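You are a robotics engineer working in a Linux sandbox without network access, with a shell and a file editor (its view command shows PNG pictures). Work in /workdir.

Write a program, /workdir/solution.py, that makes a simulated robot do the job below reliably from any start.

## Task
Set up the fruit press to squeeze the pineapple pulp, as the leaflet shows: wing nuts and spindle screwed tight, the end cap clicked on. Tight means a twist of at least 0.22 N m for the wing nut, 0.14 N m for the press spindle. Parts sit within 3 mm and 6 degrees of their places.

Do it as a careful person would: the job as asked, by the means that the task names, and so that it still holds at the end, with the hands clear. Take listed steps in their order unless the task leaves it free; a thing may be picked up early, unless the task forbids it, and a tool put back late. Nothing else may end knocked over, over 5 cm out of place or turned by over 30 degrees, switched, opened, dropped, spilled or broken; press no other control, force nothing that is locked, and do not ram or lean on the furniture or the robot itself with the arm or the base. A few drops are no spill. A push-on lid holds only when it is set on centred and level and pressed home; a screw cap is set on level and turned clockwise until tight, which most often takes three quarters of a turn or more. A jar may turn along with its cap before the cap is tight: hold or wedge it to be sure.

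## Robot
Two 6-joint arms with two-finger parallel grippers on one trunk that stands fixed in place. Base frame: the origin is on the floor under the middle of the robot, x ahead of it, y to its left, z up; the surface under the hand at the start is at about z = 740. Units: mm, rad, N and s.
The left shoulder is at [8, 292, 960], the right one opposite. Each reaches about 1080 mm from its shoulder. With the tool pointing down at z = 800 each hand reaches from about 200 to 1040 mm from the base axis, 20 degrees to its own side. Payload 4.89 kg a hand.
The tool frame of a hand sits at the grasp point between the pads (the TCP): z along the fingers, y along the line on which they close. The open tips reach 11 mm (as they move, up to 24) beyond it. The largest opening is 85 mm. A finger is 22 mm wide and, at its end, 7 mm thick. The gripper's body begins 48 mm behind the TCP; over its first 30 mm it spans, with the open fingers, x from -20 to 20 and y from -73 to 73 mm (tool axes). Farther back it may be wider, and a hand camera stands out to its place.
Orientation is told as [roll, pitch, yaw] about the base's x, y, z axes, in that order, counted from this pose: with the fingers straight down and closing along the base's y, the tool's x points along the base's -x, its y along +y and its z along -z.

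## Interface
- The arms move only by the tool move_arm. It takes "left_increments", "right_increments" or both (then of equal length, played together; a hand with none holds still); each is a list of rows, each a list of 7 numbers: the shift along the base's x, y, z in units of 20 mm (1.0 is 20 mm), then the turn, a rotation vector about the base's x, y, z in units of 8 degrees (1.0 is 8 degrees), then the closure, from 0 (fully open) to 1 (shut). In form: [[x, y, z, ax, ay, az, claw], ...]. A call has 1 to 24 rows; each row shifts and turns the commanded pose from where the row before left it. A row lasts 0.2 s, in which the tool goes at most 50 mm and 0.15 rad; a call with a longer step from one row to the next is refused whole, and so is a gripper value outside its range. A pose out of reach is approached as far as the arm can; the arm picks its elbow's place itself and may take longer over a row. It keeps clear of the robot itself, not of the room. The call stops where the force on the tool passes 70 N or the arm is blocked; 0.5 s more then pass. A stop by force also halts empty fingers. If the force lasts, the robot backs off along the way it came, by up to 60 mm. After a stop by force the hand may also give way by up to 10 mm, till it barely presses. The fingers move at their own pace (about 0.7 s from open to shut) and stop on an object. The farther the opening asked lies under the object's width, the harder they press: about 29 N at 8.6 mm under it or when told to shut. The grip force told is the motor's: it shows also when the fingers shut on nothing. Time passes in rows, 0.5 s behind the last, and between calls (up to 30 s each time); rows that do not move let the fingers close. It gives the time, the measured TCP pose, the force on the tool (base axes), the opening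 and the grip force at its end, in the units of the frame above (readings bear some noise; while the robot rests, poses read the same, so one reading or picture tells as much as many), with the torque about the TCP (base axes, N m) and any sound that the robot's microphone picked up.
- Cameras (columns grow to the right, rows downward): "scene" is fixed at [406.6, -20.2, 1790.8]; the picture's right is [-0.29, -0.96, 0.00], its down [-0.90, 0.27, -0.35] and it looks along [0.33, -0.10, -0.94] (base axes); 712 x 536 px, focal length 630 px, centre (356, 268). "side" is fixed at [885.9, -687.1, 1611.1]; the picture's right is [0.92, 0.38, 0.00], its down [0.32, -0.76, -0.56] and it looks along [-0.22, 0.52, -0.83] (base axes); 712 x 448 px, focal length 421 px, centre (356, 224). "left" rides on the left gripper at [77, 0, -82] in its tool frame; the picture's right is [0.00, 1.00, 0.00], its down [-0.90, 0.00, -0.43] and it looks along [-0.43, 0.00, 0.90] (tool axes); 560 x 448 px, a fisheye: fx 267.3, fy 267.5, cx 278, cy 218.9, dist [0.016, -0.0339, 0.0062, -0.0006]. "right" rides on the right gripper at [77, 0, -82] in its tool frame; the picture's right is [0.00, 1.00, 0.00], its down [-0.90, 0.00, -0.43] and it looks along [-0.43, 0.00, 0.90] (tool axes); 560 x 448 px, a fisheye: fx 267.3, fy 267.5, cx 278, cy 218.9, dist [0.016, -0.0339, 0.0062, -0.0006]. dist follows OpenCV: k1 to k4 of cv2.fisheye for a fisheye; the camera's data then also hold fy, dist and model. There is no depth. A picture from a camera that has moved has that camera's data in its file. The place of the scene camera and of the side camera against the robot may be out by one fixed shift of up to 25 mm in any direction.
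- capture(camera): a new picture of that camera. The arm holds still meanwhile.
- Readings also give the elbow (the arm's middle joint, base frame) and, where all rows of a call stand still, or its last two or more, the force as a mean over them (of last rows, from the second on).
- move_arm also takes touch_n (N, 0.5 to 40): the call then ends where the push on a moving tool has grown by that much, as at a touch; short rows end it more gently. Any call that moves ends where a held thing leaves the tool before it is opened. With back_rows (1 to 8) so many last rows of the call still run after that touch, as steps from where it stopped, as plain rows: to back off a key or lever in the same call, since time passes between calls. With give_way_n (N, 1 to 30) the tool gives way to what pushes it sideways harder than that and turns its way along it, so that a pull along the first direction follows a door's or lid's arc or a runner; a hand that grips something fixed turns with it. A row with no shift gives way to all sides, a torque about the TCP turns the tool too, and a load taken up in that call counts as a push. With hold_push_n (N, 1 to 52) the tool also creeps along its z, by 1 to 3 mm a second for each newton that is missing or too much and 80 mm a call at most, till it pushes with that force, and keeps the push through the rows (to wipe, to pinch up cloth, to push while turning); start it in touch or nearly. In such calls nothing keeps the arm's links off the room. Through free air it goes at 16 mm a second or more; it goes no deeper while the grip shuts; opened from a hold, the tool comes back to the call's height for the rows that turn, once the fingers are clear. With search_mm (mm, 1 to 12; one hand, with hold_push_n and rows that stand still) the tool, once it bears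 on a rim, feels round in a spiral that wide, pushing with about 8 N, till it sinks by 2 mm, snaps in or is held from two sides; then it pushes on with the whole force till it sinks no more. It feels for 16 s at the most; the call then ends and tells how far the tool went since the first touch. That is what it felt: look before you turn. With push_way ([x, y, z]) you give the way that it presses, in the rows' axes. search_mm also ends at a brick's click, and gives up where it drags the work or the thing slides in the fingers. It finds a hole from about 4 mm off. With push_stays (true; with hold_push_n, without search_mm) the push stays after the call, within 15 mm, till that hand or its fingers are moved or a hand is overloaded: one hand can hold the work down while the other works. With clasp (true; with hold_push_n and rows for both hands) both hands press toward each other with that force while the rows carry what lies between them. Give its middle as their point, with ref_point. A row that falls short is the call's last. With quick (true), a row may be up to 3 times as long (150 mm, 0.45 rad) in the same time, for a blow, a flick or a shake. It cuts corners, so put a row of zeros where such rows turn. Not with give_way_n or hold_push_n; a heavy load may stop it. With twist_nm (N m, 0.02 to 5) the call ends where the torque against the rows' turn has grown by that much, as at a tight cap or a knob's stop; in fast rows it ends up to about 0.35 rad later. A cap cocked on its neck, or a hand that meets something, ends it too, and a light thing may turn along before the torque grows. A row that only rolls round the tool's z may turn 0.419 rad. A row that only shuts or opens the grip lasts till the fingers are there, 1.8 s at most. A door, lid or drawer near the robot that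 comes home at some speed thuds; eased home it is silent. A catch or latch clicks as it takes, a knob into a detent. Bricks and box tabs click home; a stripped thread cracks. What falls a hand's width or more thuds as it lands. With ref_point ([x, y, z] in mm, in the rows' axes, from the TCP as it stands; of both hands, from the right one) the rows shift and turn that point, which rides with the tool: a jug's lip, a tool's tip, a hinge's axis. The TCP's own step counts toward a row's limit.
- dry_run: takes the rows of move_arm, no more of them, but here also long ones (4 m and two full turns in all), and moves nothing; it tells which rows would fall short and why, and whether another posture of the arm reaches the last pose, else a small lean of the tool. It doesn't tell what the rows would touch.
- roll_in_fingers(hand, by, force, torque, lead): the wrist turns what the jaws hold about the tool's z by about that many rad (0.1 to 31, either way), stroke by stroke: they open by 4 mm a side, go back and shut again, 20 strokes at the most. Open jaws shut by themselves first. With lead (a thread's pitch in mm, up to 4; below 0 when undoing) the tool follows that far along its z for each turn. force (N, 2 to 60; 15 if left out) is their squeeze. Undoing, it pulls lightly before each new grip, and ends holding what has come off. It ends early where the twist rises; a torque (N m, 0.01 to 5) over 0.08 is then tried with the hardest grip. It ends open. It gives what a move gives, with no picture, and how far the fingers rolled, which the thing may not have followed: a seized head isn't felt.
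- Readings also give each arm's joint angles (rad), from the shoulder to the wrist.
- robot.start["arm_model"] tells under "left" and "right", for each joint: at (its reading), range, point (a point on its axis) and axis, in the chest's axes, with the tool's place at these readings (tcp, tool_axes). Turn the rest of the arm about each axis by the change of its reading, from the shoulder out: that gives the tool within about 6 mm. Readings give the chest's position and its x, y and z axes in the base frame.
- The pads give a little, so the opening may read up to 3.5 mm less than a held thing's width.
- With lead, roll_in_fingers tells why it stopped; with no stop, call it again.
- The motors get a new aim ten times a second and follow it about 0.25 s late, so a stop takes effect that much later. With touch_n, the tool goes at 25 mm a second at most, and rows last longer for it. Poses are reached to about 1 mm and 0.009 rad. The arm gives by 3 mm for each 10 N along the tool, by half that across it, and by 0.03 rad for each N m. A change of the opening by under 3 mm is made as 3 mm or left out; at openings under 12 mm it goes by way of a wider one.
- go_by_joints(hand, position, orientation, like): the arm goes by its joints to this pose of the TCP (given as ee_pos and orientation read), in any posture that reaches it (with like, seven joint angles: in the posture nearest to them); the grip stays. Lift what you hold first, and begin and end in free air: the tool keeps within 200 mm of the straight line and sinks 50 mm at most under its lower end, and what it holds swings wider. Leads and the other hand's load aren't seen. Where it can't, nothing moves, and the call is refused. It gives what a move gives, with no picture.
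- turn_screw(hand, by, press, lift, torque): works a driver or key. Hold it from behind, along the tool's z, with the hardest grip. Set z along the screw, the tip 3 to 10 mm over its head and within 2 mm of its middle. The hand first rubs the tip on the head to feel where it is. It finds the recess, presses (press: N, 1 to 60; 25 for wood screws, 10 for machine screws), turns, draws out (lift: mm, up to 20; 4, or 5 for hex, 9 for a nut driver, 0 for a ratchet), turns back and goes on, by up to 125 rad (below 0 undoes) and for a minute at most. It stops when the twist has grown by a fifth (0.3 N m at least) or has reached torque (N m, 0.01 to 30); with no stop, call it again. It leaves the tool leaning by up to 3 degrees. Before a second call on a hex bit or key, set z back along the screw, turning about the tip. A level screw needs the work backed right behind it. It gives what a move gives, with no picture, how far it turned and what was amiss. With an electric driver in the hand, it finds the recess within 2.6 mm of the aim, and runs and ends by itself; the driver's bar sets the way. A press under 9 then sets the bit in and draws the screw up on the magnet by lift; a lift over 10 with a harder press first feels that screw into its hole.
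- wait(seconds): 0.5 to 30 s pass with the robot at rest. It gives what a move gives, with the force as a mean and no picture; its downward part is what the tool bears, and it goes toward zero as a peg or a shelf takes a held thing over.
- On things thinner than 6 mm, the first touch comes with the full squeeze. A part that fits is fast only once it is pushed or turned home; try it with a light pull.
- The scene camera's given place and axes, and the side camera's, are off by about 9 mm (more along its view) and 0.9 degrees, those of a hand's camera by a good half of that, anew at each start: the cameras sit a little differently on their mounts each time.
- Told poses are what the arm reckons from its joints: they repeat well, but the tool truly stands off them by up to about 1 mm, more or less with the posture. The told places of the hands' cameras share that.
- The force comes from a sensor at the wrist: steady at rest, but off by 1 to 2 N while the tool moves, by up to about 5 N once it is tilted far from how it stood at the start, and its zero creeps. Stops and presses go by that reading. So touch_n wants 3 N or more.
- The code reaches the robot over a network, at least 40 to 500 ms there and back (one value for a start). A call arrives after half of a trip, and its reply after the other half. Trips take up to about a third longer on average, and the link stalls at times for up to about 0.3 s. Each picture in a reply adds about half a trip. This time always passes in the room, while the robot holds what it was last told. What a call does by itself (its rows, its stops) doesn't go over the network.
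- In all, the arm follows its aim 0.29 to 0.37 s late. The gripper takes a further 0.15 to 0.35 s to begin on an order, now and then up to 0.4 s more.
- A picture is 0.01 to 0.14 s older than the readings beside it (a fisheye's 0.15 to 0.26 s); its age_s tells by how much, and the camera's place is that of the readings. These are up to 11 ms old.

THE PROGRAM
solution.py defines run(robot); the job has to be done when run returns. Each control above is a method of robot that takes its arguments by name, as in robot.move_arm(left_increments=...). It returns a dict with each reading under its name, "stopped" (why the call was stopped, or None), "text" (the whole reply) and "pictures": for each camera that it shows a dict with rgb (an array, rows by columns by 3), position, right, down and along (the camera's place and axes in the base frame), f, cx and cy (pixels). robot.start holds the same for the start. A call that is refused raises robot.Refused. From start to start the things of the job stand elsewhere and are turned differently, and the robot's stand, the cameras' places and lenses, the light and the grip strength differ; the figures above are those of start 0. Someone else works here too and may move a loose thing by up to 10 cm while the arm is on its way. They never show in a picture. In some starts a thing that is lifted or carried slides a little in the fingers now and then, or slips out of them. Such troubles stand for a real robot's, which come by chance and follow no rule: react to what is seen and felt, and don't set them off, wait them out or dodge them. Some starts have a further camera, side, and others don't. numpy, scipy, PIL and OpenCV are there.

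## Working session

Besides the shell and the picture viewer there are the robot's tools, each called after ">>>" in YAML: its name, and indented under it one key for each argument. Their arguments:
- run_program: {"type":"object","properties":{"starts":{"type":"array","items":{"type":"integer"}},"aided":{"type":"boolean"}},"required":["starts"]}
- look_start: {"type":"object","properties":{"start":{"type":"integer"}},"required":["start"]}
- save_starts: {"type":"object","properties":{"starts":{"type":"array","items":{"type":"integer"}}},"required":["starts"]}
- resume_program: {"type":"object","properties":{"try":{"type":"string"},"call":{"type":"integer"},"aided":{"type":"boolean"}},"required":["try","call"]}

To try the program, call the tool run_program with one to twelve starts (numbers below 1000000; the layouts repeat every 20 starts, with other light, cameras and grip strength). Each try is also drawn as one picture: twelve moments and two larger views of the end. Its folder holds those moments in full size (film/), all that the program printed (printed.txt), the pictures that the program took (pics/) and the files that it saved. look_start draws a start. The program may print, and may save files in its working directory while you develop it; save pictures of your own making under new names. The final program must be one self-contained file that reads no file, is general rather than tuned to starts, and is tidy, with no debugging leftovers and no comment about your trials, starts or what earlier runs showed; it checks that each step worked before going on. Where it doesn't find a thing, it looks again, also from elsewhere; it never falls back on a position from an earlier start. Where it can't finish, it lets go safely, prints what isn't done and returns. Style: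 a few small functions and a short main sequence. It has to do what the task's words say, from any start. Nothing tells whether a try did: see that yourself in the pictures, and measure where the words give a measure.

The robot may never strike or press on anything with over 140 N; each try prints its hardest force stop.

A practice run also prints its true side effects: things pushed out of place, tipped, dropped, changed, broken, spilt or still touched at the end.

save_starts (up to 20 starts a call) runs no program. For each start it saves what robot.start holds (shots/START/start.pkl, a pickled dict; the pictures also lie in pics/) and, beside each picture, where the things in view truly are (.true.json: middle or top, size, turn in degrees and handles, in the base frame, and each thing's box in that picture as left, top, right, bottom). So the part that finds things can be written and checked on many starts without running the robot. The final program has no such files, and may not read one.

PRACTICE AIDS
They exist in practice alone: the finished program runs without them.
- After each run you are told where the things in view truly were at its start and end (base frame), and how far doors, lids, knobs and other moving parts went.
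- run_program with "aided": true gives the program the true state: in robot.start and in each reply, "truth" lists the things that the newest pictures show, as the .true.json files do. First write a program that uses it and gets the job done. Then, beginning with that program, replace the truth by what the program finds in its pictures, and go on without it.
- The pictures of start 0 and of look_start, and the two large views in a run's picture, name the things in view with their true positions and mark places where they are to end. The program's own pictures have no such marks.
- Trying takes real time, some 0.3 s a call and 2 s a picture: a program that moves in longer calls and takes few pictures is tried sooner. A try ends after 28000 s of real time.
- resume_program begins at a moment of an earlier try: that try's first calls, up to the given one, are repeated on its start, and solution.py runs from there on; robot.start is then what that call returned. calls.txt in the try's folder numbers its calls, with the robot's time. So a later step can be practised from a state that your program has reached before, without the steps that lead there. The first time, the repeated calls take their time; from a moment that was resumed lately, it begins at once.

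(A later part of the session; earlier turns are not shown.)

```bash
cd /workdir && cat src/c_vision.py
```

```text
# ---------------------------------------------------------------- seeing

def fingertip(opening):
    """How far the fingers reach beyond the TCP."""
    return np.sqrt(57.15 ** 2 - (opening / 2 - 5) ** 2) - 32.1


def corners(xs, ys, zs):
    return np.array([(x, y, z) for x in xs for y in ys for z in zs], float)


class View:
    """A picture from a hand camera, with what the fingers hide masked out."""

    def __init__(self, picture, hand, q, opening):
        self.picture, self.hand, self.q = picture, hand, q
        self.blocks = obstacles([])
        self.rgb = picture["rgb"].astype(np.float32)
        self.told = Rotation.from_matrix(np.array([picture[way] for way in ("right", "down", "along")]).T).as_matrix()
        rows, columns = np.indices(self.rgb.shape[:2])
        self.free = (np.hypot(columns - picture["cx"], rows - picture["cy"]) < 272).astype(np.uint8)
        self.free[:3] = self.free[362:] = 0
        y, z = opening / 2, -fingertip(opening)
        for side in (-1, 1):
            self.hide(carried(q, corners((-12, 12), (side * (y - 1), side * (y + 14)), (z - 1, z + 40))))
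            self.hide(carried(q, np.vstack([corners((-19, 19), (side * (y - 1), side * (y + 34)), (z + 38,)),
                                            corners((-21, 21), (side * 5, side * 76), (70,))])))

    def hide(self, points):
        cv2.fillConvexPoly(self.free, cv2.convexHull(np.round(self.project(points)).astype(np.int32)), 0)

    def discount(self, edges):
        """Masks out edges that are accounted for."""
        _, pixels, along, facing = self.meet(edges)
        strokes = np.stack([pixels - 2 * along, pixels + 2 * along], 1)[facing]
        cv2.polylines(self.free, np.round(strokes).astype(np.int32), False, 0, 2)

    @property
    def eye(self):
        return carried(self.q, CAMERA) + self.told @ self.hand.mount[:3]

    def project(self, points):
        v = (points - self.eye) @ (self.told @ axes(self.hand.mount))
        off_axis = np.hypot(v[..., 0], v[..., 1]) + 1e-9
        angle = np.arctan2(off_axis, v[..., 2])
        bent = angle * np.polyval([*self.picture["dist"][::-1], 1], np.minimum(angle, 1.4) ** 2)
        focal = self.picture["f"], self.picture["fy"]
        return v[..., :2] * (bent / off_axis)[..., None] * focal + (self.picture["cx"], self.picture["cy"])

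    def outline(self, edges):
        """Where the edges lie in space, with round things' outlines as this camera sees them."""
        aside = np.cross(edges[..., 3:6], self.eye - edges[..., :3])
        return edges[..., :3] + aside * edges[..., 6:7] / (np.linalg.norm(aside, axis=-1, keepdims=True) + 1e-9)

    def meet(self, edges):
        """For each edge sample: its point, its pixel, its direction in the picture, and whether it faces the camera."""
        points = self.outline(edges)
        pixels = self.project(points)
        along = self.project(points + 0.1 * edges[..., 3:6]) - pixels
        along /= np.linalg.norm(along, axis=-1, keepdims=True) + 1e-9
        sight = self.eye - points
        return points, pixels, along, (edges[..., 7:] * sight).sum(-1) > -np.linalg.norm(sight, axis=-1)

    def covered(self, points):
        """Which of the points have a block in front of them. Wide round blocks are open at the top."""
        (x, y, z), (radius, foot, top) = points.T[:, :, None], self.blocks.T[6:]
        way = np.clip((np.linspace(foot, top, 8)[:, None] - z) / (self.eye[2] - z), 0, 1)
        crossed = outside(self.blocks, x + way * (self.eye[0] - x), y + way * (self.eye[1] - y)) < 1
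        gap = outside(self.blocks, x, y)
        behind = np.where((gap > 2.5) | (z < foot - 1), crossed.any(0), (gap < -2.5) & (radius > 30) & ~crossed[-1])
        return (behind & (z < top - 1)).any(1)

    def sample(self, image, pixels):
        return cv2.remap(image, pixels.astype(np.float32), None, cv2.INTER_LINEAR)


def directions(image):
    """Each pixel's edge direction as a complex number of twice its angle, of size 1 at a clear edge."""
    image = cv2.GaussianBlur(image, (0, 0), 0.7)
    doubled = -(((cv2.Sobel(image, -1, 1, 0) + 1j * cv2.Sobel(image, -1, 0, 1)) / 8) ** 2).sum(2)
    return doubled / (abs(doubled) + 40)


def rate(views, edges, poses):
    """How well the edges lie on the pictures' edges, for each of many poses."""
    edges = edges[::len(edges) // 100 + 1]
    fields = [np.dstack([field.real, field.imag]) for field in (directions(view.rgb) for view in views)]
    scores = []
    for batch in np.array_split(poses, len(poses) // 2000 + 1):
        placed, total, count = moved(edges, batch), 0, 0
        for view, field in zip(views, fields):
            _, pixels, along, facing = view.meet(placed)
            seen = view.sample(view.free, pixels) * facing
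            (x, y), (real, imag) = along.T, view.sample(field, pixels).T
            total, count = total + (seen * (real * (x * x - y * y) + imag * 2 * x * y).T).sum(1), count + seen.sum(1)
        scores.append(total / np.maximum(count, 0.4 * len(edges) * len(views)))
    return np.concatenate(scores)


def grain(views, xs, ys, z):
    """Edge directions on a level plane, as a mean over the views."""
    plane = np.dstack([*np.meshgrid(xs, ys), np.full((len(ys), len(xs)), z)])
    total, weights = 0, 0.3
    for view in views:
        pixels = view.project(plane)
        steep = (view.eye[2] - z) / np.linalg.norm(plane - view.eye, axis=2)
        weight = cv2.erode(view.sample(view.free, pixels), np.ones((3, 3))) * np.clip(4 * steep - 2, 0, 1)
        total, weights = total + weight * directions(view.sample(view.rgb, pixels)), weights + weight
    return total / weights


def search(views, part, near, spread, cell, turns, count=1):
    """The best places for the part within spread of near, each with the best of the turns, best first."""
    edges = moved(part.edges[::len(part.edges) // 120 + 1], turns)
    edges[..., :3] += edges[..., 6:7] * np.cross(edges[..., 3:6], (0, 0, 1))
    pad, half = int(abs(edges[..., :2]).max() / cell) + 2, (np.array(spread) / cell).astype(int)
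    xs, ys = (near[i] + cell * np.arange(-half[i] - pad, half[i] + pad + 1) for i in (0, 1))
    level = cache(lambda z: grain(views, xs, ys, near[2] + z * cell))
    match = cache(lambda z, way: (level(z) * np.exp(-1j * way * np.pi / 6)).real.astype(np.float32))
    (columns, rows), best, which = 2 * half + 1, -1, 0
    for i, turned in enumerate(edges):
        flat = turned[abs(turned[:, 5]) < 0.8]
        cells = np.round(flat[:, :3] / cell).astype(int) + (pad, pad, 0)
        ways = np.round(np.arctan2(flat[:, 4], flat[:, 3]) * 12 / np.pi).astype(int) % 12
        score = sum(match(z, way)[y:y + rows, x:x + columns] for (x, y, z), way in zip(cells.tolist(), ways.tolist()))
        score /= np.sqrt(len(flat) * len(turned))
        best, which = np.maximum(best, score), np.where(score > best, i, which)
    x, y = np.meshgrid(xs[pad:-pad], ys[pad:-pad])
    found = []
    for _ in range(count):
        at = np.unravel_index(best.argmax(), best.shape)
        found.append((best[at], turns[which[at]] + pose(x[at], y[at], near[2])))
        best[np.hypot(x - x[at], y - y[at]) < max(part.size / 2, 10)] = -1
    return found


def spins(yaws):
    return np.array([pose(yaw=yaw) for yaw in yaws])


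def trace(view, edges, width):
    """For each edge sample, the picture's edge within width pixels: place, normal, seen at all, found."""
    points, pixels, along, facing = view.meet(edges)
    normal = np.c_[along[:, 1], -along[:, 0]]
    steps = np.arange(-width - 0.75, width + 0.76, 0.25)
    across = pixels[:, None] + normal[:, None] * steps[:, None]
    before, middle, after = (view.sample(view.rgb, across + k * along[:, None]) for k in (-1, 0, 1))
    profile = (before + middle + after) / 3
    slope = np.linalg.norm(profile[:, 4:] - profile[:, :-4], axis=2)
    lengthwise = np.linalg.norm(after - before, axis=2)[:, 3:-3] / 2
    left, here, right, steps = slope[:, :-2], slope[:, 1:-1], slope[:, 2:], steps[3:-3]
    peak = (here > left) & (here >= right) & (here > 5) & (here > 1.5 * lengthwise)
    merit = peak * np.sqrt(np.minimum(here, 50)) * np.exp(-0.5 * (steps / width) ** 2)
    at = np.arange(len(edges)), merit.argmax(1)
    shift = steps[at[1]] + 0.125 * (left[at] - right[at]) / np.minimum(left[at] - 2 * here[at] + right[at], -1e-6) * peak[at]
    glare = (profile.mean(2).min(1) > 235) & ~peak[at]
    seen = (view.sample(view.free, across).min(1) > 0) & facing & ~glare & ~view.covered(points)
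    return pixels + normal * shift[:, None], normal, seen, seen & peak[at]


def misfits(views, edges, traces):
    return np.concatenate([((view.project(view.outline(edges)) - pixels) * normal).sum(1)[found]
                           for view, (pixels, normal, _, found) in zip(views, traces)])


def refine(views, edges, q, leeway, widths=(4, 2.5, 1.5, 1.5)):
    """Fits the edges to the views, from the pose q. Gives the pose and the share of edges that agree.

    The leeway tells how far q may be off, along and about its own axes.
    """
    spans = np.diag(leeway)[np.flatnonzero(leeway)]
    x = np.zeros(len(spans))

    def placed(x):
        return moved(edges, compose(q, x @ spans))

    for width in widths:
        traces = [trace(view, placed(x), width) for view in views]
        fit = least_squares(lambda x: np.r_[misfits(views, placed(x), traces), 0.3 * x], x,
                            loss="cauchy", f_scale=width / 4, max_nfev=12)
        x = fit.x
    seen = sum(t[2].sum() for t in traces)
    return compose(q, x @ spans), (abs(fit.fun[:-len(x)]) < 0.8).sum() / max(seen, 0.3 * len(edges))


def explore(views, edges, q, spread):
    """Like refine, for a pose that may be further off than the edges lie apart. The nearer of equal fits wins."""
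    random, spread = np.random.default_rng(0), np.array(spread)
    tried = random.normal(0, 0.5, (4000, 6))
    for size in (0.15, 0.06, 0):
        best = tried[np.argsort(-rate(views, edges, compose(q, tried * spread)))[:24]]
        tried = np.repeat(best, 50, 0) + random.normal(0, size, (1200, 6))
    fits = [refine(views, edges, compose(q, x * spread), spread / 3, (2.5, 1.5, 1.5)) for x in (np.zeros(6), *best[::8])]
    return max(fits, key=lambda fit: fit[1] - 0.015 * np.linalg.norm(fit[0][:3] - q[:3]))


def sightings(views, part, near, spread, turn=180):
    """Where the part may stand within spread mm and turn degrees of near: merit, pose and share for each."""
    spread = np.broadcast_to(spread, 2)
    cell = float(np.clip(max(part.size / 80, spread.max() / 100), 1, 2))
    turn = min(turn, part.period / 2)
    yaws = near[5] + np.linspace(-turn, turn, 2 * int(np.radians(turn) * part.size / cell / 2 + 0.9) + 1)
    places = search(views, part, near, spread, cell, spins(yaws), 4)
    if spread.max() < 20:
        places = [places[0], (places[0][0], near)]
    fits = [refine(views, part.edges, q, (3, 3, 0, 0, 0, 3 * (part.period > 0))) for _, q in places]
    return [(score + share, q, share) for (score, _), (q, share) in zip(places, fits)]


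def tumbles(part, floors):
    """Ways in which the part may lean or lie on the floors, with its middle over the origin, in groups of like ones."""
    random, count = np.random.default_rng(0), 6000 if part.period else 2400
    way = np.linspace(0, 720, count)
    slope = np.where(way < 360, random.uniform(0, 50, count), random.normal(85, 12, count))
    turns = Rotation.from_euler("zxz", np.c_[random.uniform(0, 360, count), slope, way], degrees=True).as_matrix()
    poses = np.c_[-turns @ part.middle[:3], angles(turns)]
    poses[:, 2] += random.choice(floors, count) - part.lowest(poses)
    return np.split(poses, 8)[:8 if part.middle[2] > part.size / 2 else 4]       # flat things do not lie on their side


def sightings_askew(views, part, near, spread, floors):
    """Like sightings, for a part that does not stand upright."""
    spread = np.broadcast_to(spread, 2)
    cell = float(np.clip(max(part.size / 15, spread.max() / 100), 1.5, 4))
    places = [place for turns in tumbles(part, floors) for place in search(views, part, pose(*near[:2]), spread, cell, turns)]
    edges, turn = moved(part.edges, -part.middle), 400 / part.span
    fits = [explore(views, edges, compose(q, part.middle), (5, 5, 8, turn, turn, 25 * (part.period > 0))) for _, q in places]
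    return [(score + share, compose(q, -part.middle), share) for (score, _), (q, share) in zip(places, fits)]


def locate(views, part, near, spread, turn=180, least=0.5):
    """The pose of the part within spread mm and turn degrees of near, or None."""
    _, q, share = max(sightings(views, part, near, spread, turn), key=lambda sighting: sighting[0])
    return q if share >= least else None


def calibrate(hand, views, frame):
    """Finds how the hand's camera sits on its mount from views of the frame. Gives the frame's pose."""
    edges, leeway = FRAME.edges, np.array([8, 8, 8, 1, 1, 1])
    guesses = [search([view], FRAME, frame, (20, 20), 2.5, spins(frame[5] + np.arange(-3, 4, 1.5)))[0][1] for view in views]
    guesses = [refine([view], edges, q, (5, 5, 5, 0, 0, 2))[0] for view, q in zip(views, guesses)]
    traces = [trace(view, moved(edges, q), 2) for view, q in zip(views, guesses)]

    def residuals(x):
        hand.mount = x[:6] * leeway
        return np.r_[misfits(views, moved(edges, frame + pose(x[6], x[7], yaw=x[8])), traces), 0.3 * x[:6]]

    x = np.r_[hand.mount / leeway, 0, 0, 0]
    for width in (4, 2.5, 2, 1.5, 1.5):
        x = least_squares(residuals, x, loss="cauchy", f_scale=width / 4, max_nfev=15).x
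        residuals(x)
        found = frame + pose(x[6], x[7], yaw=x[8])
        traces = [trace(view, moved(edges, found), min(width, 2.5)) for view in views]
    return found
```

```bash
cd /workdir && cat src/d_hand.py src/e_plan.py src/f_bench.py
```

```text
# ---------------------------------------------------------------- arms

class Hand:
    def __init__(self, robot, name):
        self.robot, self.name = robot, name
        self.side = 1 if name == "left" else -1
        self.shoulder = np.array([60.0, 420.0 * self.side, 960.0])
        self.reply = robot.start
        self.asked = 85.0
        self.heard = ""                 # sounds since it last took hold of something
        self.mount = pose()             # how the camera sits off its told place
        self.load = self.hold = None    # the thing in the fingers, and its pose in the hand's frame

    def read(self, what):
        return np.array(self.reply[f"{self.name}_{what}"], float)

    @property
    def pose(self):
        return self.unwound(np.r_[self.read("ee_pos"), np.degrees(self.read("orientation"))])

    def heading(self, point):
        """Direction of the arm's plane when its wrist is over the point."""
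        x, y = point[:2] - self.shoulder[:2]
        return np.degrees(np.arctan2(y, x) + self.side * np.arcsin(134 / max(np.hypot(x, y), 135)))

    def unwound(self, q):
        """The same pose, with the yaw inside the range of the last joint."""
        return np.r_[q[:5], self.heading(q) + wrap(q[5] - self.heading(q))]

    def joints(self, q):
        """Middle of the wrist and the forearm's end, for a hand at q."""
        up = axes(q)[:, 2]
        wrist = q[:3] + 242 * up
        turn = np.radians(self.heading(wrist))
        across = np.array([-np.sin(turn), np.cos(turn), 0])
        out = np.cross(across, up)
        return wrist, wrist - 100 * out / np.linalg.norm(out) + 134 * self.side * across

    def slack(self, q):
        """Reach that is left over at q."""
        return 816 - np.linalg.norm(self.joints(q)[1] - self.shoulder)

    def raised(self, q, z):
        """q at the height z, drawn towards the shoulder as far as the reach demands."""
        q = np.r_[q[:2], z, q[3:]]
        inward = (self.shoulder[:2] - q[:2]) / apart(self.shoulder, q)
        for _ in range(3):
            q[:2] += inward * max(0, 8 - self.slack(q))
        return q

    def play(self, poses, rest=0, **options):
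        """Runs the rows that lead along the poses. Tells why it stopped, if it did."""
        claw = float(np.clip(1 - self.asked / 85, 0, 1))
        rows = []
        for a, b in zip(poses, poses[1:]):
            turn = Rotation.from_matrix(axes(b) @ axes(a).T).as_rotvec(degrees=True)
            rows.append([*((b - a)[:3] / 20).tolist(), *(turn / 8).tolist(), claw])
        rows += [[0.0] * 6 + [claw]] * rest
        for i in range(0, len(rows), 24):
            self.reply = self.robot.move_arm(**{f"{self.name}_increments": rows[i:i + 24]}, **options)
            self.heard += " ".join(line for line in self.reply["text"].splitlines() if "heard" in line)
            if self.load and "left the tool" in (self.reply["stopped"] or ""):
                self.lose_load()
            if self.reply["stopped"]:
                break
        return self.reply["stopped"]

    def move(self, *goals, step=40.0, turn=8.0, rest=1, **options):
        """Goes through the goals on straight lines, by at most step mm and turn degrees a row."""
        poses = [self.pose]
        for goal in goals:
            poses += between(poses[-1], goal, step, turn)[1:]
        return self.play(poses, rest, **options)

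    def go(self, *goals, **options):
        """A move through free air, which has to arrive."""
        stopped = self.move(*goals, **options)
        miss = self.pose - goals[-1]
        if stopped or np.linalg.norm(miss[:3]) > 4 or np.abs(wrap(miss[3:])).max() > 3:
            raise Setback(f"the {self.name} hand did not arrive ({stopped or 'out of reach'})")

    def grip(self, opening):
        self.asked = opening
        self.play([], rest=1)
        return self.read("opening")

    def look(self):
        picture = self.robot.capture(camera=self.name)["pictures"][self.name]
        return View(picture, self, self.pose, self.read("opening"))

    def take(self, thing, hold):
        self.load, self.hold, self.heard = thing, hold, ""

    def lose_load(self):
        thing, self.load = self.load, None
        thing.q, thing.lost = compose(self.pose, self.hold), True
        raise Setback(f"the {thing.part.name} has slipped out of the fingers")

    def check_load(self):
        if self.read("opening") < self.asked + 1.2:
            self.lose_load()

    def release(self):
        thing, self.load = self.load, None
        thing.q = pose(*compose(self.pose, self.hold)[:3], yaw=compose(self.pose, self.hold)[5])
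        self.grip(min(85, 10 + (42 if thing.part is NUT else thing.part.grip.width)))

    def back_off(self, rise):
        self.move(*self.way_up(self.pose, self.pose[2] + rise)[1:], step=15, rest=2)

    def way_up(self, q, height):
        levels = np.linspace(q[2], max(height, q[2]), 5)
        return [q] + [self.raised(q, z) for z in levels[1:] if z > q[2] + 1]

    def travel(self, goal, height):
        """To the goal, by way of the height unless it lies nearly straight above or below."""
        way = self.way_up(self.pose, height)[1:] + self.way_up(goal, height)[::-1]
        near = apart(self.pose, goal) < 15 and abs(self.pose[3:] - goal[3:]).max() < 10
        self.go(*([goal] if near else way), rest=2)

    def clears(self, q, blocks):
        """Whether the hand at q and its load pass over the blocks."""
        part, foot = self.load.part, compose(q, self.hold)
        under = blocks[outside(blocks, *foot[:2]) < part.size + 25]
        return (part.lowest(foot) > under[:, 8].max(initial=TABLE) + 20
                and gaps(self, q, hand_balls(part.grip.width), blocks).min() > 12)

    def carry(self, goal, blocks, height):
        """To the goal, lifting the load no sooner and no higher than the blocks on its way demand."""
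        way, z, route = between(self.pose, goal), self.pose[2], []
        for a, b in zip(way, way[1:]):
            while z < height and not (self.clears(self.raised(a, z), blocks) and self.clears(self.raised(b, z), blocks)):
                z += 10
            route.append(self.raised(a, z))
        self.go(*route, *self.way_up(goal, z)[::-1], rest=2)


# ---------------------------------------------------------------- choosing a grasp

def hand_balls(opening):
    """Balls (x, y, z, radius) that cover the gripper and its camera."""
    y, z = opening / 2, -fingertip(opening)
    finger = [(4, y + 6, z + 7, 7), (-4, y + 6, z + 7, 7), (0, y + 6, z + 24, 11),
              (0, y + 20, z + 55, 15), (0, 54, 72, 18), (0, 15, 70, 22)]
    mirrored = [(bx, -by, bz, r) for bx, by, bz, r in finger]
    return np.array(finger + mirrored + [(40, 0, 98, 24), (0, 0, 128, 44), (-81, 0, 96, 23)])


def beside(blocks, q):
    """The blocks that stand beside a part at q, and neither under it nor on its axis."""
    return blocks[(blocks[:, 8] > q[2] + 3) & (np.hypot(*(blocks[:, :2] - q[:2]).T) > 6)]


def gaps(hand, q, balls, blocks):
    """Free distance from each ball of the hand and the arm's end to the nearest block, or to the table."""
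    wrist, forearm = hand.joints(q)
    back = (hand.shoulder - forearm) / np.linalg.norm(hand.shoulder - forearm)
    arm = [wrist, (wrist + forearm) / 2, forearm, forearm + 100 * back, forearm + 200 * back]
    x, y, z = np.vstack([carried(q, balls[:, :3]), arm]).T[:, :, None]
    radii = np.r_[balls[:, 3], [55] * len(arm)]
    to_blocks = np.hypot(np.maximum(outside(blocks, x, y), 0), np.maximum(z - blocks[:, 8], 0)).min(1, initial=999)
    to_table = np.where(radii > 12, z[:, 0] - TABLE, 999)       # the fingertips may come right down to it
    return np.minimum(to_blocks, to_table) - radii


def awkwardness(hand, q, rise, balls, blocks):
    """Cost of coming straight down to q from rise above it."""
    twist = abs(q[5] - hand.heading(q))
    cost = twist / 90 + 1000 * (twist > 160) + max(0, 22 - hand.slack(q + pose(z=rise))) ** 2 / 10
    cost += max(0, tilt(q) - 30) ** 2 / 40 + max(0, hand.joints(q)[0][0] - q[0] - 120) / 5
    if cost < 1000:
        for via in hand.way_up(q, 1040)[:4]:
            cost += (np.maximum(0, 14 - gaps(hand, via, balls, blocks)) ** 2).sum() / 40
    return cost


def grasp(grip, spot, lean):
    """The hand's pose in the part's frame."""
    sin, cos = np.sin(np.radians(lean)), np.cos(np.radians(lean))
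    beyond = min(grip.depth, (grip.height - grip.floor - 11 * abs(sin)) / cos)
    return compose(pose(spot[0], spot[1], grip.height, 0, -lean, spot[2]), pose(z=fingertip(grip.width) - beyond))


def stroke(step, q):
    """How far one stroke from q turns a screwed part. A leaning hand keeps its reach only over a short one."""
    return 90 if leans(q) else step.part.period or 300


def swung(q, centre, angle):
    """The pose q, turned about the upright line through centre."""
    return np.r_[carried(pose(*centre[:3], yaw=angle), q[:3] - centre[:3]), q[3:5], q[5] + angle]


def overreach(part, start, on_part):
    """How far the hand has to stay back, so that its fingertips stay over the level on which the part lies."""
    q, y = compose(start, on_part), part.grip.gap / 2 + 7
    tips = carried(q, corners((-11, 11), (-y, y), (-fingertip(part.grip.width),)))
    return max(0, part.lowest(start) - tips[:, 2].min()) / max(axes(q)[2, 2], 0.3)


def pick_options(hand, lean, step, start, blocks):
    """Yields the cost and the hand's pose on the part for each way to pick it up."""
    part, stray = step.part, step.support is None
    for spot in ALL_ROUND if stray and part.period == 0 else part.grip.spots:
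        on_part = grasp(part.grip, spot, lean)
        back = overreach(part, start, on_part) if stray else 0
        on_part = compose(on_part, pose(z=back))
        q = hand.unwound(compose(start, on_part))
        yield back ** 2 + awkwardness(hand, q, 45, hand_balls(part.grip.gap), beside(blocks, start)), on_part


def seat_options(hand, on_part, step, seat, blocks):
    """Yields the cost and the part's final yaw for each way to seat it."""
    balls, blocks = hand_balls(step.part.grip.gap), beside(blocks, seat)
    for yaw in seat[5] + np.arange(0, 360, 15 if step.any_yaw else step.part.period):
        q = hand.unwound(compose(np.r_[seat[:5], yaw], on_part))
        costs = [awkwardness(hand, q, step.lead + 8, balls, blocks)]
        if step.thread:
            costs += [awkwardness(hand, swung(q, seat, -stroke(step, q) * share), 12, balls, blocks) for share in (0.5, 1)]
        yield max(costs), yaw


def choose_grasp(hands, step, start, seat, blocks):
    """The hand, its pose on the part and the part's final yaw. It leans only to gain reach or room."""
    best = (np.inf,)
    for size in (0, 8, 15, 22, 28) + (38, 48, 57) * bool(leans(start)):
        toll = 4 + size / 4 if size else 0
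        for hand, lean in product(hands, {size, -size}) if toll < best[0] else ():
            picks = sorted(pick_options(hand, lean, step, start, blocks), key=itemgetter(0))
            for cost, on_part in picks[:1 if step.any_yaw else None]:
                more, yaw = min(seat_options(hand, on_part, step, seat, blocks))
                crossing = 2 * (hand.side * start[1] < 0)
                best = min(best, (cost + more + toll + crossing, hand, on_part, yaw), key=itemgetter(0))
    if best[0] > (300 if step.support else 100):
        raise Trouble(f"the {step.part.name} cannot be reached as it lies")
    return best[1:]


# ---------------------------------------------------------------- what lies where

WORKTOP = pose(690, -50, TABLE), (350, 620)         # middle and half size of what the hands reach


@dataclass(eq=False)
class Thing:
    part: Part
    q: np.ndarray
    fitted: bool = False
    lost: bool = False          # it is somewhere near q

    def __post_init__(self):
        self.home = self.q


class Bench:
    """The two hands, and the things as they were last seen."""

    def __init__(self, robot):
        self.robot = robot
        self.hands = [Hand(robot, "left"), Hand(robot, "right")]
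        self.things = []

    def first(self, part, fitted):
        return next(thing for thing in self.things if thing.part is part and thing.fitted == fitted)

    def seat(self, step):
        seat = compose(self.first(step.support, True).q, step.seat)
        if step.support is PAN:         # which has play between its pins
            seat[:2] = (seat[:2] + self.first(FRAME, True).q[:2]) / 2
        return seat

    def blocks(self, but=None, margin=0):
        """What stands in the way, with a margin round the things that are loose."""
        return np.vstack([obstacles([])] + [obstacles([(thing.part, thing.q)], margin * (not thing.fitted))
                                            for thing in self.things if thing is not but])

    def headroom(self, hand):
        """Height at which the hand and its load pass over everything."""
        top = max([TABLE + 240] + [thing.q[2] + block[5] for thing in self.things for block in thing.part.blocks
                                   if thing is not hand.load])
        return max(TABLE + 300, top + 12 + (28 if hand.load is None else max(28, -hand.hold[2])))

    def travel(self, hand, goal):
        """Takes the hand to the goal, with the other one out of the way."""
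        for other in self.hands:
            if other is not hand:
                self.park(other)
        if hand.load:
            hand.carry(goal, self.blocks(hand.load, margin=100), self.headroom(hand))
        else:
            hand.travel(goal, self.headroom(hand))

    def park(self, hand):
        spot = pose(430, 480 * hand.side, TABLE + 340)
        if apart(hand.pose, spot) > 10:
            hand.travel(spot, self.headroom(hand))

    def look(self, hand):
        view = hand.look()
        view.blocks = self.blocks(hand.load)
        return view

    def look_from(self, hand, q):
        self.travel(hand, hand.raised(q, self.headroom(hand)))
        return self.look(hand)

    def look_around(self, hand, place, height=None):
        """Views of a place from three sides: from on high, or from as near to the height as there is room."""
        views, blocks = [], self.blocks(margin=10)
        for turn in hand.heading(place) + np.array([-120, 0, 120]):
            q, z = compose(pose(*place[:2], yaw=turn), pose(x=0 if height else 25)), height or self.headroom(hand)
            while gaps(hand, hand.raised(q, z), hand_balls(hand.asked), blocks).min() < 12 and z < self.headroom(hand):
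                z += 10
            self.travel(hand, hand.raised(q, z))
            views.append(self.look(hand))
        return views

    def scan(self, hand, yaw=0):
        """Views of the hand's half of the table."""
        return [self.look_from(hand, pose(x, y * hand.side, yaw=yaw * hand.side))
                for x, y in ((540, 400), (790, 400), (790, 120), (540, 120))]

    def find_frame(self, hand):
        """Finds the frame and calibrates the hand's camera on it. Gives its pose and all views taken."""
        for yaw in (0, -70, 70):
            views = self.scan(hand, yaw)
            _, rough = search(views, FRAME, pose(700, 0, TABLE), (300, 330), 4, spins(range(0, 360, 3)))[0]
            close = self.look_around(hand, rough)
            frame = calibrate(hand, close + [view for view in views if apart(view.q, rough) < 330], rough)
            if locate(close, FRAME, frame, 3, 1, least=0.5) is not None:
                return frame, views + close
        raise Trouble("the frame is not to be seen")

    def survey(self):
        (_, views), (frame, more) = (self.find_frame(hand) for hand in self.hands)
        self.things = [Thing(FRAME, frame, True)]
        missing, views = [GLASS, PAN, SAUCER, SLEEVE, PISTON, BAR, BOARD, BLOCK, WHEEL], views + more
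        for yaw in (-70, 70, None):
            for part in list(missing):
                q = locate(views, part, *WORKTOP, least=0.47)
                if q is not None:
                    missing.remove(part)
                    self.things += [Thing(part, q)] + [Thing(held, compose(q, at)) for held, at in part.holds]
            if not missing or yaw is None:
                break
            views = [view for hand in self.hands for view in self.scan(hand, yaw)]
        if missing:
            raise Trouble("not to be seen: " + ", ".join(part.name for part in missing))

    def candidates(self, views, thing, near, spread):
        """How the thing may stand or lie within spread of near: merit, pose and share for each way, best first."""
        others = [other for other in self.things if other is not thing]
        for view, other in product(views, others):
            view.discount(moved(np.vstack(other.part.outline), other.q))
        floors = sorted({TABLE, round(thing.q[2])} | {
            round(other.q[2] + z) for other in others for z in other.part.floors
            if apart(other.q, near) < other.part.size + np.max(spread)})
        seen = [(merit - 0.1, q, share) for merit, q, share in sightings_askew(views, thing.part, near, spread, floors)]
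        for z in floors:
            seen += sightings(views, thing.part, pose(*near[:2], z, yaw=thing.home[5]), spread)
        taken = [other.q for other in others if other.part is thing.part or other.part.grip and not other.fitted]
        return sorted((s for s in seen if all(apart(s[1], q) > 10 for q in taken)), key=itemgetter(0), reverse=True)

    def inspect(self, views, thing, near, spread):
        """Looks closely at the places where the views may show the thing. Gives its pose, or None."""
        best, places = (0, None, 0), []
        for _, q, _ in self.candidates(views, thing, near, spread):
            place = compose(q, thing.part.middle)
            if best[2] < 0.65 and len(places) < 4 and all(apart(place, other) > 20 for other in places):
                places.append(place)
                close = self.look_around(self.hands[int(place[1] < 0)], place, place[2] + thing.part.span + 55)
                close += [view for view in views if apart(view.q, place) < 250]
                best = max([best] + self.candidates(close, thing, place, 22), key=itemgetter(0))
        return best[1] if best[2] > 0.5 else None

    def seek(self, thing):
        """Looks for a lost thing round about where it was, and then all over the table."""
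        q = self.inspect(self.look_around(self.hands[int(thing.q[1] < 0)], thing.q), thing, thing.q, 140)
        if q is None:
            q = self.inspect([view for hand in self.hands for view in self.scan(hand, -70)], thing, *WORKTOP)
        if q is None:
            raise Trouble(f"the {thing.part.name} is not to be seen")
        thing.q, thing.lost = q, False

    def remeasure(self, views, support):
        """Updates the frame, what is fitted to it, and the support. Tells whether the frame was seen."""
        frame = self.first(FRAME, True)
        q = locate(views, FRAME, frame.q, 8, 3)
        if q is None:
            q = locate(views, FRAME, frame.q, 130, 40)
        if q is None:
            return False
        shift = compose(q, inverse(frame.q))
        for thing in self.things:
            if thing.fitted:
                thing.q = compose(shift, thing.q)
        if support is not FRAME:
            thing = self.first(support, True)
            q, share = refine(views, support.edges, thing.q, (1, 1, 0, 0, 0, 0.5 * (support.period > 0)), (2, 1.5))
            if share > 0.5 and apart(q, thing.q) < 2:
                thing.q = q
        return True
```

```bash
cd /workdir && cat src/g_steps.py; cat dev/x_log.py dev/x_drop.py; cat dev/ed.py
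```

```text
# ---------------------------------------------------------------- doing a step

def hover(bench, step, thing, seat):
    """Brings a hand over the thing. Gives the hand, its pose on the thing, and the thing's final yaw."""
    hand, on_part, yaw = choose_grasp(bench.hands, step, thing.q, seat, bench.blocks(thing))
    hand.asked = step.part.grip.gap
    goal = hand.unwound(compose(thing.q, on_part))
    bench.travel(hand, hand.raised(goal, goal[2] + 58))
    return hand, on_part, yaw


def pinpoint(bench, hand, thing):
    """Measures the thing from close by."""
    q = locate([bench.look(hand)], thing.part, thing.q, 8, 6, least=0.48)
    if q is None:
        thing.lost = True
        raise Setback(f"the {thing.part.name} is not where it was")
    thing.q = q
    if np.linalg.norm((q - thing.home)[:3]) < 5:
        thing.home = q


def pick(bench, hand, thing, on_part):
    """Takes hold of the thing and lifts it."""
    grip, goal = thing.part.grip, hand.unwound(compose(thing.q, on_part))
    across = axes(goal)[:, 1]
    up = pose(*(0, 0, 1) - across[2] * across)
    thing.lost = True
    hand.go(goal + 34 * up)
    hand.move(goal, step=5, touch_n=6)
    if hand.pose[2] > goal[2] + 3.5:
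        raise Setback(f"the fingers met something on the way to the {thing.part.name}")
    width = hand.grip(max(0, grip.width - grip.squeeze))
    hold = inverse(on_part)
    hold[[0, 2]] = compose(inverse(hand.pose), thing.q)[[0, 2]]
    hand.take(thing, hold)
    share = measure_hold(hand, bench.look(hand))
    if abs(width - grip.width) > min(4, grip.width - 1.2) or thing.part in (PAN, BAR) and share < 0.42:
        hand.load = None
        hand.grip(grip.gap)
        raise Setback(f"the fingers missed the {thing.part.name}")
    thing.lost = False
    hand.move(goal + 12 * up, goal + 45 * up, step=12, rest=0)


def measure_hold(hand, view):
    """Sees whether the load has shifted in the fingers, and masks it out of the view. Tells how clear it is."""
    part = hand.load.part
    on_pads = compose(pose(z=fingertip(part.grip.width) - 8), hand.hold)
    edges, pads = moved(part.edges, on_pads), compose(view.q, pose(z=8 - fingertip(part.grip.width)))
    _, unmoved = refine([view], edges, pads, np.array(part.grip.play) / 18, (2, 1.5))
    q, share = explore([view], edges, pads, part.grip.play)
    if share > 0.55 and (part is PAN or share > unmoved + 0.15 and np.linalg.norm((q - pads)[:3]) > 1.5):
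        hand.hold = compose(inverse(view.q), compose(q, on_pads))
    at = compose(view.q, hand.hold)
    x, y, a, b, r, top = part.blocks[0]
    rim = ring(1, 0)[:, :3]
    foot = np.sign(rim) * (a, b, 0) + rim * r + (x, y, 0)
    view.hide(carried(at, np.vstack([foot, foot + (0, 0, top)])))
    view.hide(view.outline(moved(part.edges, at)))
    return share


def seating(bench, hand, step, yaw):
    """The hand's pose that seats its load, turned as near to yaw as the seat allows."""
    seat, period = bench.seat(step), step.part.period
    turn = yaw if step.any_yaw else seat[5] + period * round((yaw - seat[5]) / period)
    return hand.unwound(compose(np.r_[seat[:5], turn], inverse(hand.hold)))


def sight(bench, hand, step, yaw):
    """Measures the frame with the camera of the loaded hand, from about where that hand is to work."""
    views = []
    for x, y in ((30, 45), (30, -45), (80, 0), (-20, 0)):
        views.append(bench.look_from(hand, hand.unwound(compose(seating(bench, hand, step, yaw), pose(x, y)))))
        hand.check_load()
        measure_hold(hand, views[-1])
        if len(views) > 1 and bench.remeasure(views, step.support):
            return
    raise Setback("the frame is not clear to see")


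def aim(bench, hand, step, yaw):
    """Brings the load over its seat, till it is seen to hang there. Gives the hand's pose that seats it."""
    goal = seating(bench, hand, step, yaw)
    for _ in range(3):
        bench.travel(hand, hand.raised(goal, goal[2] + step.lead + 20))
        hand.check_load()
        measure_hold(hand, bench.look(hand))
        before, goal = goal, seating(bench, hand, step, yaw)
        if np.linalg.norm(goal - before) < 2.5:
            break
    return goal


def lower(hand, goal, step, search=4):
    """Lets the load down till it sits, or till it meets its thread. Tells whether it got there."""
    hand.go(goal + pose(z=step.lead + 12), step=6)
    hand.move(goal - pose(z=9), step=3, touch_n=4)
    if hand.pose[2] > goal[2] + step.thread + step.short:
        hand.play([], rest=3, hold_push_n=8, search_mm=search, push_way=DOWN)
    return hand.pose[2] < goal[2] + step.thread + max(step.short, min(7, step.lead - step.thread - 8))


def twist(hand, axis):
    """Torque on the tool about the upright line through axis."""
    return hand.read("moment")[2] + np.cross(hand.pose[:3] - axis[:3], hand.read("ft_force"))[2] / 1000


def turn_about(hand, q, angle, sink=0.0, **options):
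    """Turns the hand, which is at about q, round the axis of its load."""
    rows = int(np.ceil(abs(angle) / (8 if leans(q) else 20)))
    axis = compose(q, hand.hold)
    return hand.play([swung(q, axis, angle * i / rows) - pose(z=sink * i / rows) for i in range(rows + 1)], **options)


def turn_down(hand, step, q, angle, **options):
    """One stroke down the thread, from the pose q. Tells whether the part got tight in it."""
    axis = compose(q, hand.hold)
    idle, end = twist(hand, axis), hand.pose[5] - angle
    while (left := hand.pose[5] - end) > 6:
        here = swung(q, axis, left - angle)
        if not turn_about(hand, here, -left, step.pitch * left / 360, twist_nm=0.45 * step.torque, **options):
            break
        for count in range(12):
            turn_about(hand, here, -2.5, rest=2)
            if twist(hand, axis) - idle > step.torque:
                return True
            if count >= 5 and twist(hand, axis) - idle < 0.25 * step.torque or hand.pose[5] < end - 14:
                break
    return False


def screw(hand, step, goal):
    """Turns the held part down its thread, stroke by stroke. Tells whether it got tight at the end of it."""
    grip, angle = step.part.grip, stroke(step, goal)
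    q, drop = goal, step.pitch * angle / 360
    for count in range(1, int((step.thread + 4 * step.pitch) / drop)):
        start = hand.pose
        tight = turn_down(hand, step, q, angle, **({} if count > 1 else dict(hold_push_n=4, push_way=DOWN)))
        if tight and count * drop > step.thread / 2:
            return True
        end = hand.pose
        axis = compose(start, hand.hold) / 2 + compose(end, hand.hold) / 2
        q = swung(q + pose(*(axis - compose(q, hand.hold))[:2]), axis, end[5] + angle - q[5])
        q[2] = max(goal[2], min(end[2], goal[2] + step.thread - count * drop))
        hand.grip(58 if step.part is NUT else grip.gap)
        turn_about(hand, swung(q, axis, -angle), angle)
        hand.move(q, rest=0)
        width = 42 if step.part is NUT and count * angle % 180 else grip.width
        hand.grip(width - grip.squeeze)
        hand.check_load()
    return False


def press(hand, goal):
    """Presses the cap home with the shut fingertips, till it snaps."""
    top = compose(goal, hand.hold)[:3] + (0, 0, CAP.blocks[0][5])
    corner = np.array([-9 * np.sign(goal[4]) * leans(goal), 0, -fingertip(0)])
    over = goal + pose(*top - carried(goal, corner))
    hand.go(over + pose(z=14))
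    hand.grip(0)
    hand.move(over - pose(z=6), step=2, touch_n=4)
    for force in (20, 35, 52):
        if "snap" not in hand.heard:
            hand.play([], rest=15, hold_push_n=force, push_way=DOWN)
    hand.back_off(20)
    hand.grip(CAP.grip.gap)
    if "snap" not in hand.heard:
        raise Setback("the cap did not click")


def placed(step, q, seat):
    """Whether a part at q sits in its seat."""
    return np.linalg.norm((q - seat)[:3]) < 2.5 and (step.part.period == 0 or abs(wrap(q[5] - seat[5], step.part.period)) < 4)


def confirm(bench, hand, step, thing):
    """Looks from two or three places whether the thing sits where it belongs."""
    views = [bench.look(hand)]
    for x, y in ((70, 30), (0, -60)):
        views.append(bench.look_from(hand, hand.unwound(compose(views[0].q, pose(x, y)))))
        bench.remeasure(views, step.support)
        q = locate(views, step.part, np.r_[bench.seat(step)[:5], thing.q[5]], 10, 8, least=0.4)
        if q is not None:
            thing.q = q
            if placed(step, q, bench.seat(step)):
                return
    raise Setback(f"the {step.part.name} is not seen in its place")


def insert(bench, hand, step, yaw):
    """Brings the load into its seat, or onto its thread. Gives the hand's pose that seats it."""
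    for search in (4, 7, 10):
        if step.part is not GLASS:      # which is kept low, as it would not survive a fall
            sight(bench, hand, step, yaw)
        goal = aim(bench, hand, step, yaw)
        if lower(hand, goal, step, search):
            return goal
        hand.back_off(step.lead + 10)
    raise Setback(f"the {step.part.name} does not go into its place")


def way_home(thing):
    return Step(thing.part, None, thing.home, 40 if thing.part is SPINDLE else 8, short=10)


def put_back(bench, hand):
    """Sets the load down upright where it came from."""
    thing, step = hand.load, way_home(hand.load)
    _, yaw = min(seat_options(hand, inverse(hand.hold), step, thing.home, bench.blocks(thing)))
    goal = hand.unwound(compose(np.r_[thing.home[:5], yaw], inverse(hand.hold)))
    bench.travel(hand, hand.raised(goal, goal[2] + step.lead + 20))
    hand.check_load()
    lower(hand, goal, step, search=10)
    hand.release()
    thing.q = thing.home
    hand.back_off(55)


def recover(bench, step, thing):
    """Finds a lost thing, and puts it back if it cannot be fitted from where it lies."""
    thing.q = pose(*thing.q[:2], bench.seat(step)[2] + step.thread)     # it may have dropped into its seat
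    bench.seek(thing)
    if leans(thing.q) or thing.part is WASHER and thing.q[2] < thing.home[2] - 2:
        hand, on_part, _ = hover(bench, way_home(thing), thing, thing.home)
        pick(bench, hand, thing, on_part)
        put_back(bench, hand)


def fit(bench, step, thing):
    """One try at a step."""
    if thing.lost:
        recover(bench, step, thing)
    hand, on_part, yaw = hover(bench, step, thing, bench.seat(step))
    pinpoint(bench, hand, thing)
    if step.part is not CAP and not step.thread and placed(step, thing.q, bench.seat(step)):
        return
    pick(bench, hand, thing, on_part)
    goal = insert(bench, hand, step, yaw)
    tight = step.thread and screw(hand, step, goal)
    hand.release()
    if step.part is CAP:
        press(hand, goal)
    hand.back_off(55)
    if tight:
        thing.q[:3] = bench.seat(step)[:3]
    elif step.thread:
        raise Trouble(f"the {step.part.name} does not get tight")
    else:
        confirm(bench, hand, step, thing)


def let_go(bench):
    """Puts back what a hand still holds, or else sets it down on the spot, and draws the hands up."""
    for hand in bench.hands:
        with suppress(Setback):
            if hand.load:
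                put_back(bench, hand)
        with suppress(Setback):
            if hand.load:
                hand.move(np.r_[hand.pose[:2], TABLE, hand.pose[3:]], step=5, touch_n=5)
                hand.release()
        hand.back_off(max(0, bench.headroom(hand) - hand.pose[2]))
        hand.grip(85)


def do_step(bench, step):
    thing = bench.first(step.part, False)
    for _ in range(7):
        try:
            fit(bench, step, thing)
            thing.fitted = True
            return
        except Setback as why:
            print(f"Setback: {why}.")
            let_go(bench)
    raise Trouble(f"the {step.part.name} could not be fitted")


def run(robot):
    bench, todo = Bench(robot), list(STEPS)
    try:
        bench.survey()
        while todo:
            do_step(bench, todo[0])
            print(f"The {todo.pop(0).part.name} is in place.")
    except (Trouble, robot.Refused) as why:
        print(f"Stopped: {why}. Not done: {', '.join(step.part.name for step in todo)}.")
        let_go(bench)
    for hand in bench.hands:
        with suppress(Trouble):
            bench.park(hand)


# ================= development logging
import pickle,traceback,builtins,os
_LOG=open('log.txt','w');_ST=dict(n=0,truth=[],t=0,pic=0,bench=None)
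def log(*a): builtins.print(*a,file=_LOG,flush=True)
def _f(q,n=1): return '['+' '.join(f'{v:.{n}f}' for v in np.atleast_1d(q))+']'
_TN={'frame':'press frame','glass':'juice glass','pan':'juice pan','sleeve':'perforated sleeve','pulp':'pineapple pulp bundle','piston':'wooden piston','crossbar':'crossbar','washer':'thick washer','wheel':'hand wheel','wing nut':'wing nut','spindle':'press spindle','cap':'end cap','board':'parts board','saucer':'small saucer','block':'spindle block'}
def _true(part,q):
    T=[t for t in _ST['truth'] if t['name']==_TN[part.name]]
    if not T: return ''
    t=min(T,key=lambda t:apart(np.array(t['centre']),q));p=pose(*t['centre'][:2],t['foot_top_z'][0],yaw=t['yaw'])
    p=compose(p,pose(y=33 if part is FRAME else 16 if part is PAN else 0))
    return f" TRUE{_f(p[[0,1,2,5]])} top{t['foot_top_z'][1]} tilt{t['tilt']}"
class _Robot:
    def __init__(s,r): s.r=r;s.start=r.start;s.Refused=r.Refused
    def capture(s,**k):
        r=s.r.capture(**k);_ST['n']+=1;_ST['truth']=r.get('truth',[]);_ST['pic']=_ST['n'];log(f"#{_ST['n']} capture {k['camera']}");return r
    def move_arm(s,**k):
        r=s.r.move_arm(**k);_ST['n']+=1;n='left' if 'left_increments' in k else 'right';rows=np.array(k[n+'_increments']);_ST['t']=r['t']
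        extra=[l.replace('the commanded pose now lies on the row\'s line, as far along as the tool got','') for l in r['text'].split('\n') if not l.startswith(('left','right','chest','t:'))]
        log(f"#{_ST['n']} t{r['t']} {n[0].upper()} {len(rows)}r d{_f(rows[:,:3].sum(0)*20)} a{_f(rows[:,3:6].sum(0)*8)}",*[f'{a}={b if np.ndim(b) else round(b,2)}' for a,b in k.items() if 'incr' not in a and a!='push_way'],f"-> {_f(r[n+'_ee_pos'])}{_f(np.degrees(r[n+'_orientation']))} F{_f(r[n+'_ft_force'])} M{_f(r[n+'_moment'],2)} w{r[n+'_opening']} g{r[n+'_finger_force']}",*extra)
        if 'left the tool' in r['text'] and '_drops' not in globals():
            s.r.wait(seconds=3);_ST['n']+=1;s.capture(camera='scene')
            for t in _ST['truth']: log('   DROPTRUTH',t['name'],t['centre'],t['foot_top_z'],'tilt',t['tilt'],'yaw',t['yaw'])
        return r
def _draw(v,E,name,label):
    uv=v.project(v.outline(E));c=np.clip(np.round((uv.min(0)+uv.max(0))/2),50,500);half=float(np.clip(np.ptp(uv,axis=0).max()/2+14,45,230));z=200/half
    rgb=v.picture['rgb'][...,::-1].copy();rgb[v.free==0]=rgb[v.free==0]//4*3+np.uint8([50,0,0])
    M=np.array([[z,0,200-z*c[0]],[0,z,200-z*c[1]]]);im=cv2.warpAffine(rgb,M,(400,400),flags=cv2.INTER_CUBIC)
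    uv=uv[trace(v,E,1.5)[2]]
    for p in np.clip(uv@M[:,:2].T+M[:,2],-999,999): cv2.circle(im,tuple(int(x) for x in np.round(p*8)),7,(255,0,255),-1,cv2.LINE_AA,3)
    cv2.putText(im,label,(2,14),0,.5,(255,255,0),1,cv2.LINE_AA);cv2.imwrite(name,im)
_refine=refine
def refine(views,edges,q,leeway,*a):
    r=_refine(views,edges,q,leeway,*a)
    if tuple(leeway[:3])==(1,1,0): log(f'   support {_f(r[0][[0,1,2,5]])} moved{_f(r[0][:2]-q[:2])} {r[1]:.2f}')
    _ST.setdefault('shares',[]).append(round(float(r[1]),2));_ST['last']=r;return r
_locate=locate
def locate(views,part,near,spread,*a,**k):
    _ST['shares']=[];q=_locate(views,part,near,spread,*a,**k)
    log(f"   locate {part.name} in {len(views)} spread {spread} shares {_f(_ST['shares'],2)}",'NONE' if q is None else f'{_f(q[[0,1,2,5]])} moved{_f(np.r_[q[:2]-near[:2],wrap(q[5]-near[5])]) if np.max(spread)<200 else ""}',_true(part,near if q is None else q) if len(views)<4 else '')
    if len(views)<=2: _draw(views[-1],moved(part.edges,near if q is None else q),f"o_{_ST['pic']:03d}_{part.name[:4]}.jpg",f"{_ST['pic']} {part.name} {_ST['shares']}")
    return q
_cands=Bench.candidates
def _bc(s,views,thing,near,spread):
    import time;t0=time.time();r=_cands(s,views,thing,near,spread);P=thing.part
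    log(f'   candidates {P.name} spread {spread} {time.time()-t0:.0f}s',*[f'{m:.2f}/{sh:.2f}{_f(compose(q,P.middle)[:3],0)}t{tilt(q):.0f}' for m,q,sh in r[:4]],_true(P,r[0][1] if r else near))
    if r and np.max(spread)<50: _draw(views[0],moved(P.edges,r[0][1]),f"o_{_ST['pic']:03d}_cand.jpg",f"{_ST['pic']} {P.name} {r[0][2]:.2f} t{tilt(r[0][1]):.0f}")
    return r
Bench.candidates=_bc
_look=Bench.look
def _blook(s,hand):
    v=_look(s,hand)
    pickle.dump(dict(part=hand.load and hand.load.part.name,hold=hand.hold,q=v.q,w=float(hand.read('opening')),arm=hand.name,mount=hand.mount,pic={k:x for k,x in v.picture.items() if k!='rgb'},png=cv2.imencode('.png',v.picture['rgb'])[1],truth=_ST['truth'],things=[(t.part.name,t.q,t.fitted,t.lost) for t in s.things]),open(f"{'h' if hand.load else 'e'}_{_ST['pic']:03d}.pkl",'wb'))
    return v
Bench.look=_blook
_mh=measure_hold
def measure_hold(hand,view,*a):
    h=hand.hold.copy();free=view.free.copy();part=hand.load.part;_ST['shares']=[];share=_mh(hand,view,*a)
    at=compose(view.q,hand.hold);d=np.r_[hand.hold[:3]-h[:3],wrap(hand.hold[3:]-h[3:])]
    log(f"   hold {part.name} share {share:.2f} stay {_ST['shares'][0]:.2f} {_f(hand.hold)}",f"change {_f(d)}" if abs(d).max()>0 else '',f"at{_f(at)}",_true(part,at))
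    free,view.free=view.free,free;_draw(view,moved(part.edges,at),f"o_{_ST['pic']:03d}_held.jpg",f"{_ST['pic']} held {share:.2f}");view.free=free
    return share
_cg=choose_grasp
def choose_grasp(*a):
    r=_cg(*a);log(f"== {a[1].part.name} at {_f(a[2],0)}:",r and f"{r[0].name} grasp{_f(r[1])} yaw {r[2]:.0f}");return r
_lower=lower
def lower(hand,goal,step,*a,**k):
    log(f"   lower {step.part.name} goal{_f(goal)}");r=_lower(hand,goal,step,*a,**k);log(f"   lowered {step.part.name} {r} off{_f(hand.pose-goal)}");return r
_cal=calibrate
def calibrate(hand,*a):
    r=_cal(hand,*a);log(f'   mount {hand.name} {_f(hand.mount,2)} frame{_f(r)}');return r
_binit=Bench.__init__
def _init(s,r): _binit(s,r);_ST['bench']=s
Bench.__init__=_init
def print(*a):
    log('PRINT',*a)
    if 'is in place' not in a[0]: builtins.print(f"t{_ST['t']} #{_ST['n']}",*a)
_run=run
def run(robot):
    try: _run(_Robot(robot))
    except Exception: log(traceback.format_exc());builtins.print(traceback.format_exc()[-600:])


# ================= development: leave parts askew on purpose, then recover them (practice only)
def _seat(s,step):
    if step.support is FRAME: return compose(s.first(FRAME,True).q,step.seat)
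    return compose(_seat(s,next(t for t in STEPS if t.part is step.support)),step.seat)
Bench.seat=_seat
def _spoil(bench,hand,thing,rng):
    P=thing.part;blocks=bench.blocks(thing);balls=hand_balls(P.grip.gap);front=bench.first(BOARD,False).q[0]
    for _ in range(4000):
        xy=thing.home[:2]+rng.uniform(-1,1,2)*(30 if P is WASHER else 110 if P in(CAP,NUT) else 220);o=outside(blocks,*xy);yaw=rng.uniform(0,360)
        if P in(PAN,WHEEL,WASHER,BAR):
            r=dict(pan=65,wheel=47,washer=12,crossbar=16)[P.name];i=o.argmin();top=blocks[i,8]
            if P is WASHER: i=np.argmin(o+99*(blocks[:,8]!=TABLE+16));top=TABLE+16
            if not(.2*r<o[i]<.4*r) or top>TABLE+(20 if P is not WHEEL else 50) or (P is not WASHER and (o<(r+12 if P is not BAR else 100)).sum()>1+(P is BAR)*3): continue
            at=pose(*xy,top+2,yaw=yaw);goal=hand.unwound(compose(at,inverse(hand.hold)))
        else:
            if o.min()<P.span+22 or xy[0]<front+15 or xy[0]>thing.home[0]+40+80*(P in(CAP,NUT)): continue
            goal=hand.unwound(pose(*xy,0,0,rng.choice([60,-60]),yaw));goal[2]=TABLE+3-P.lowest(compose(goal,hand.hold))
        if gaps(hand,goal,balls,blocks).min()>(3 if P is not WASHER else -3) and awkwardness(hand,goal,45,balls,beside(blocks,compose(goal,hand.hold)))<45: break
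    else: log('NOSPOT');put_back(bench,hand);return False
    bench.travel(hand,hand.raised(goal,goal[2]+35));hand.move(goal-pose(z=4),step=4,touch_n=4);hand.release();hand.back_off(60);thing.lost=True;let_go(bench)
    return True
def _drops(robot):
    bench=Bench(robot);bench.survey();rng=np.random.default_rng(int(bench.things[0].q[0]*10))
    for step in [s for i,s in enumerate(STEPS) if s.part is not STEPS[i-1].part and s.part.name in _WHICH]:
        thing=bench.first(step.part,False);out=None
        try:
            hand,on_part,yaw=hover(bench,step,thing,bench.seat(step));pinpoint(bench,hand,thing);pick(bench,hand,thing,on_part)
            if not _spoil(bench,hand,thing,rng): continue
        except Trouble as why:
            log('TROUBLE',why);let_go(bench)
            if not thing.lost: continue
        bench.look(hand);was=_true(thing.part,thing.q);log('SPOILED',step.part.name,was);whys=[]
        for n in range(3):
            try:
                if thing.lost: recover(bench,step,thing)
                hand,on_part,yaw=hover(bench,step,thing,bench.seat(step));pinpoint(bench,hand,thing);out='ok'+_true(thing.part,thing.q)[-6:];break
            except Trouble as why:
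                whys.append(str(why)[:60]);log('WHY',why);let_go(bench)
                if not isinstance(why,Setback): break
        let_go(bench);log('RESULT',step.part.name,was[-7:],out,whys)
    for hand in bench.hands: bench.park(hand)
_WHICH=('glass','pan','pulp','sleeve','crossbar','washer','wing nut','spindle','wheel','cap')
def run(robot):
    try: _drops(_Robot(robot))
    except Exception: log(traceback.format_exc());builtins.print(traceback.format_exc()[-600:])
def sub(f,a,b,n=1):
    s=open(f).read();assert s.count(a)>=1,(f,a);assert n==0 or s.count(a)==n,(f,a,s.count(a));open(f,'w').write(s.replace(a,b))
def cut(f,a,b,new):
    s=open(f).read();i=s.index(a);j=s.index(b,i) if b else len(s);open(f,'w').write(s[:i]+new+s[j:])
A,B,C,D,E,F,G=[f'/workdir/src/{n}.py' for n in('a_head','b_parts','c_vision','d_hand','e_plan','f_bench','g_steps')]
```

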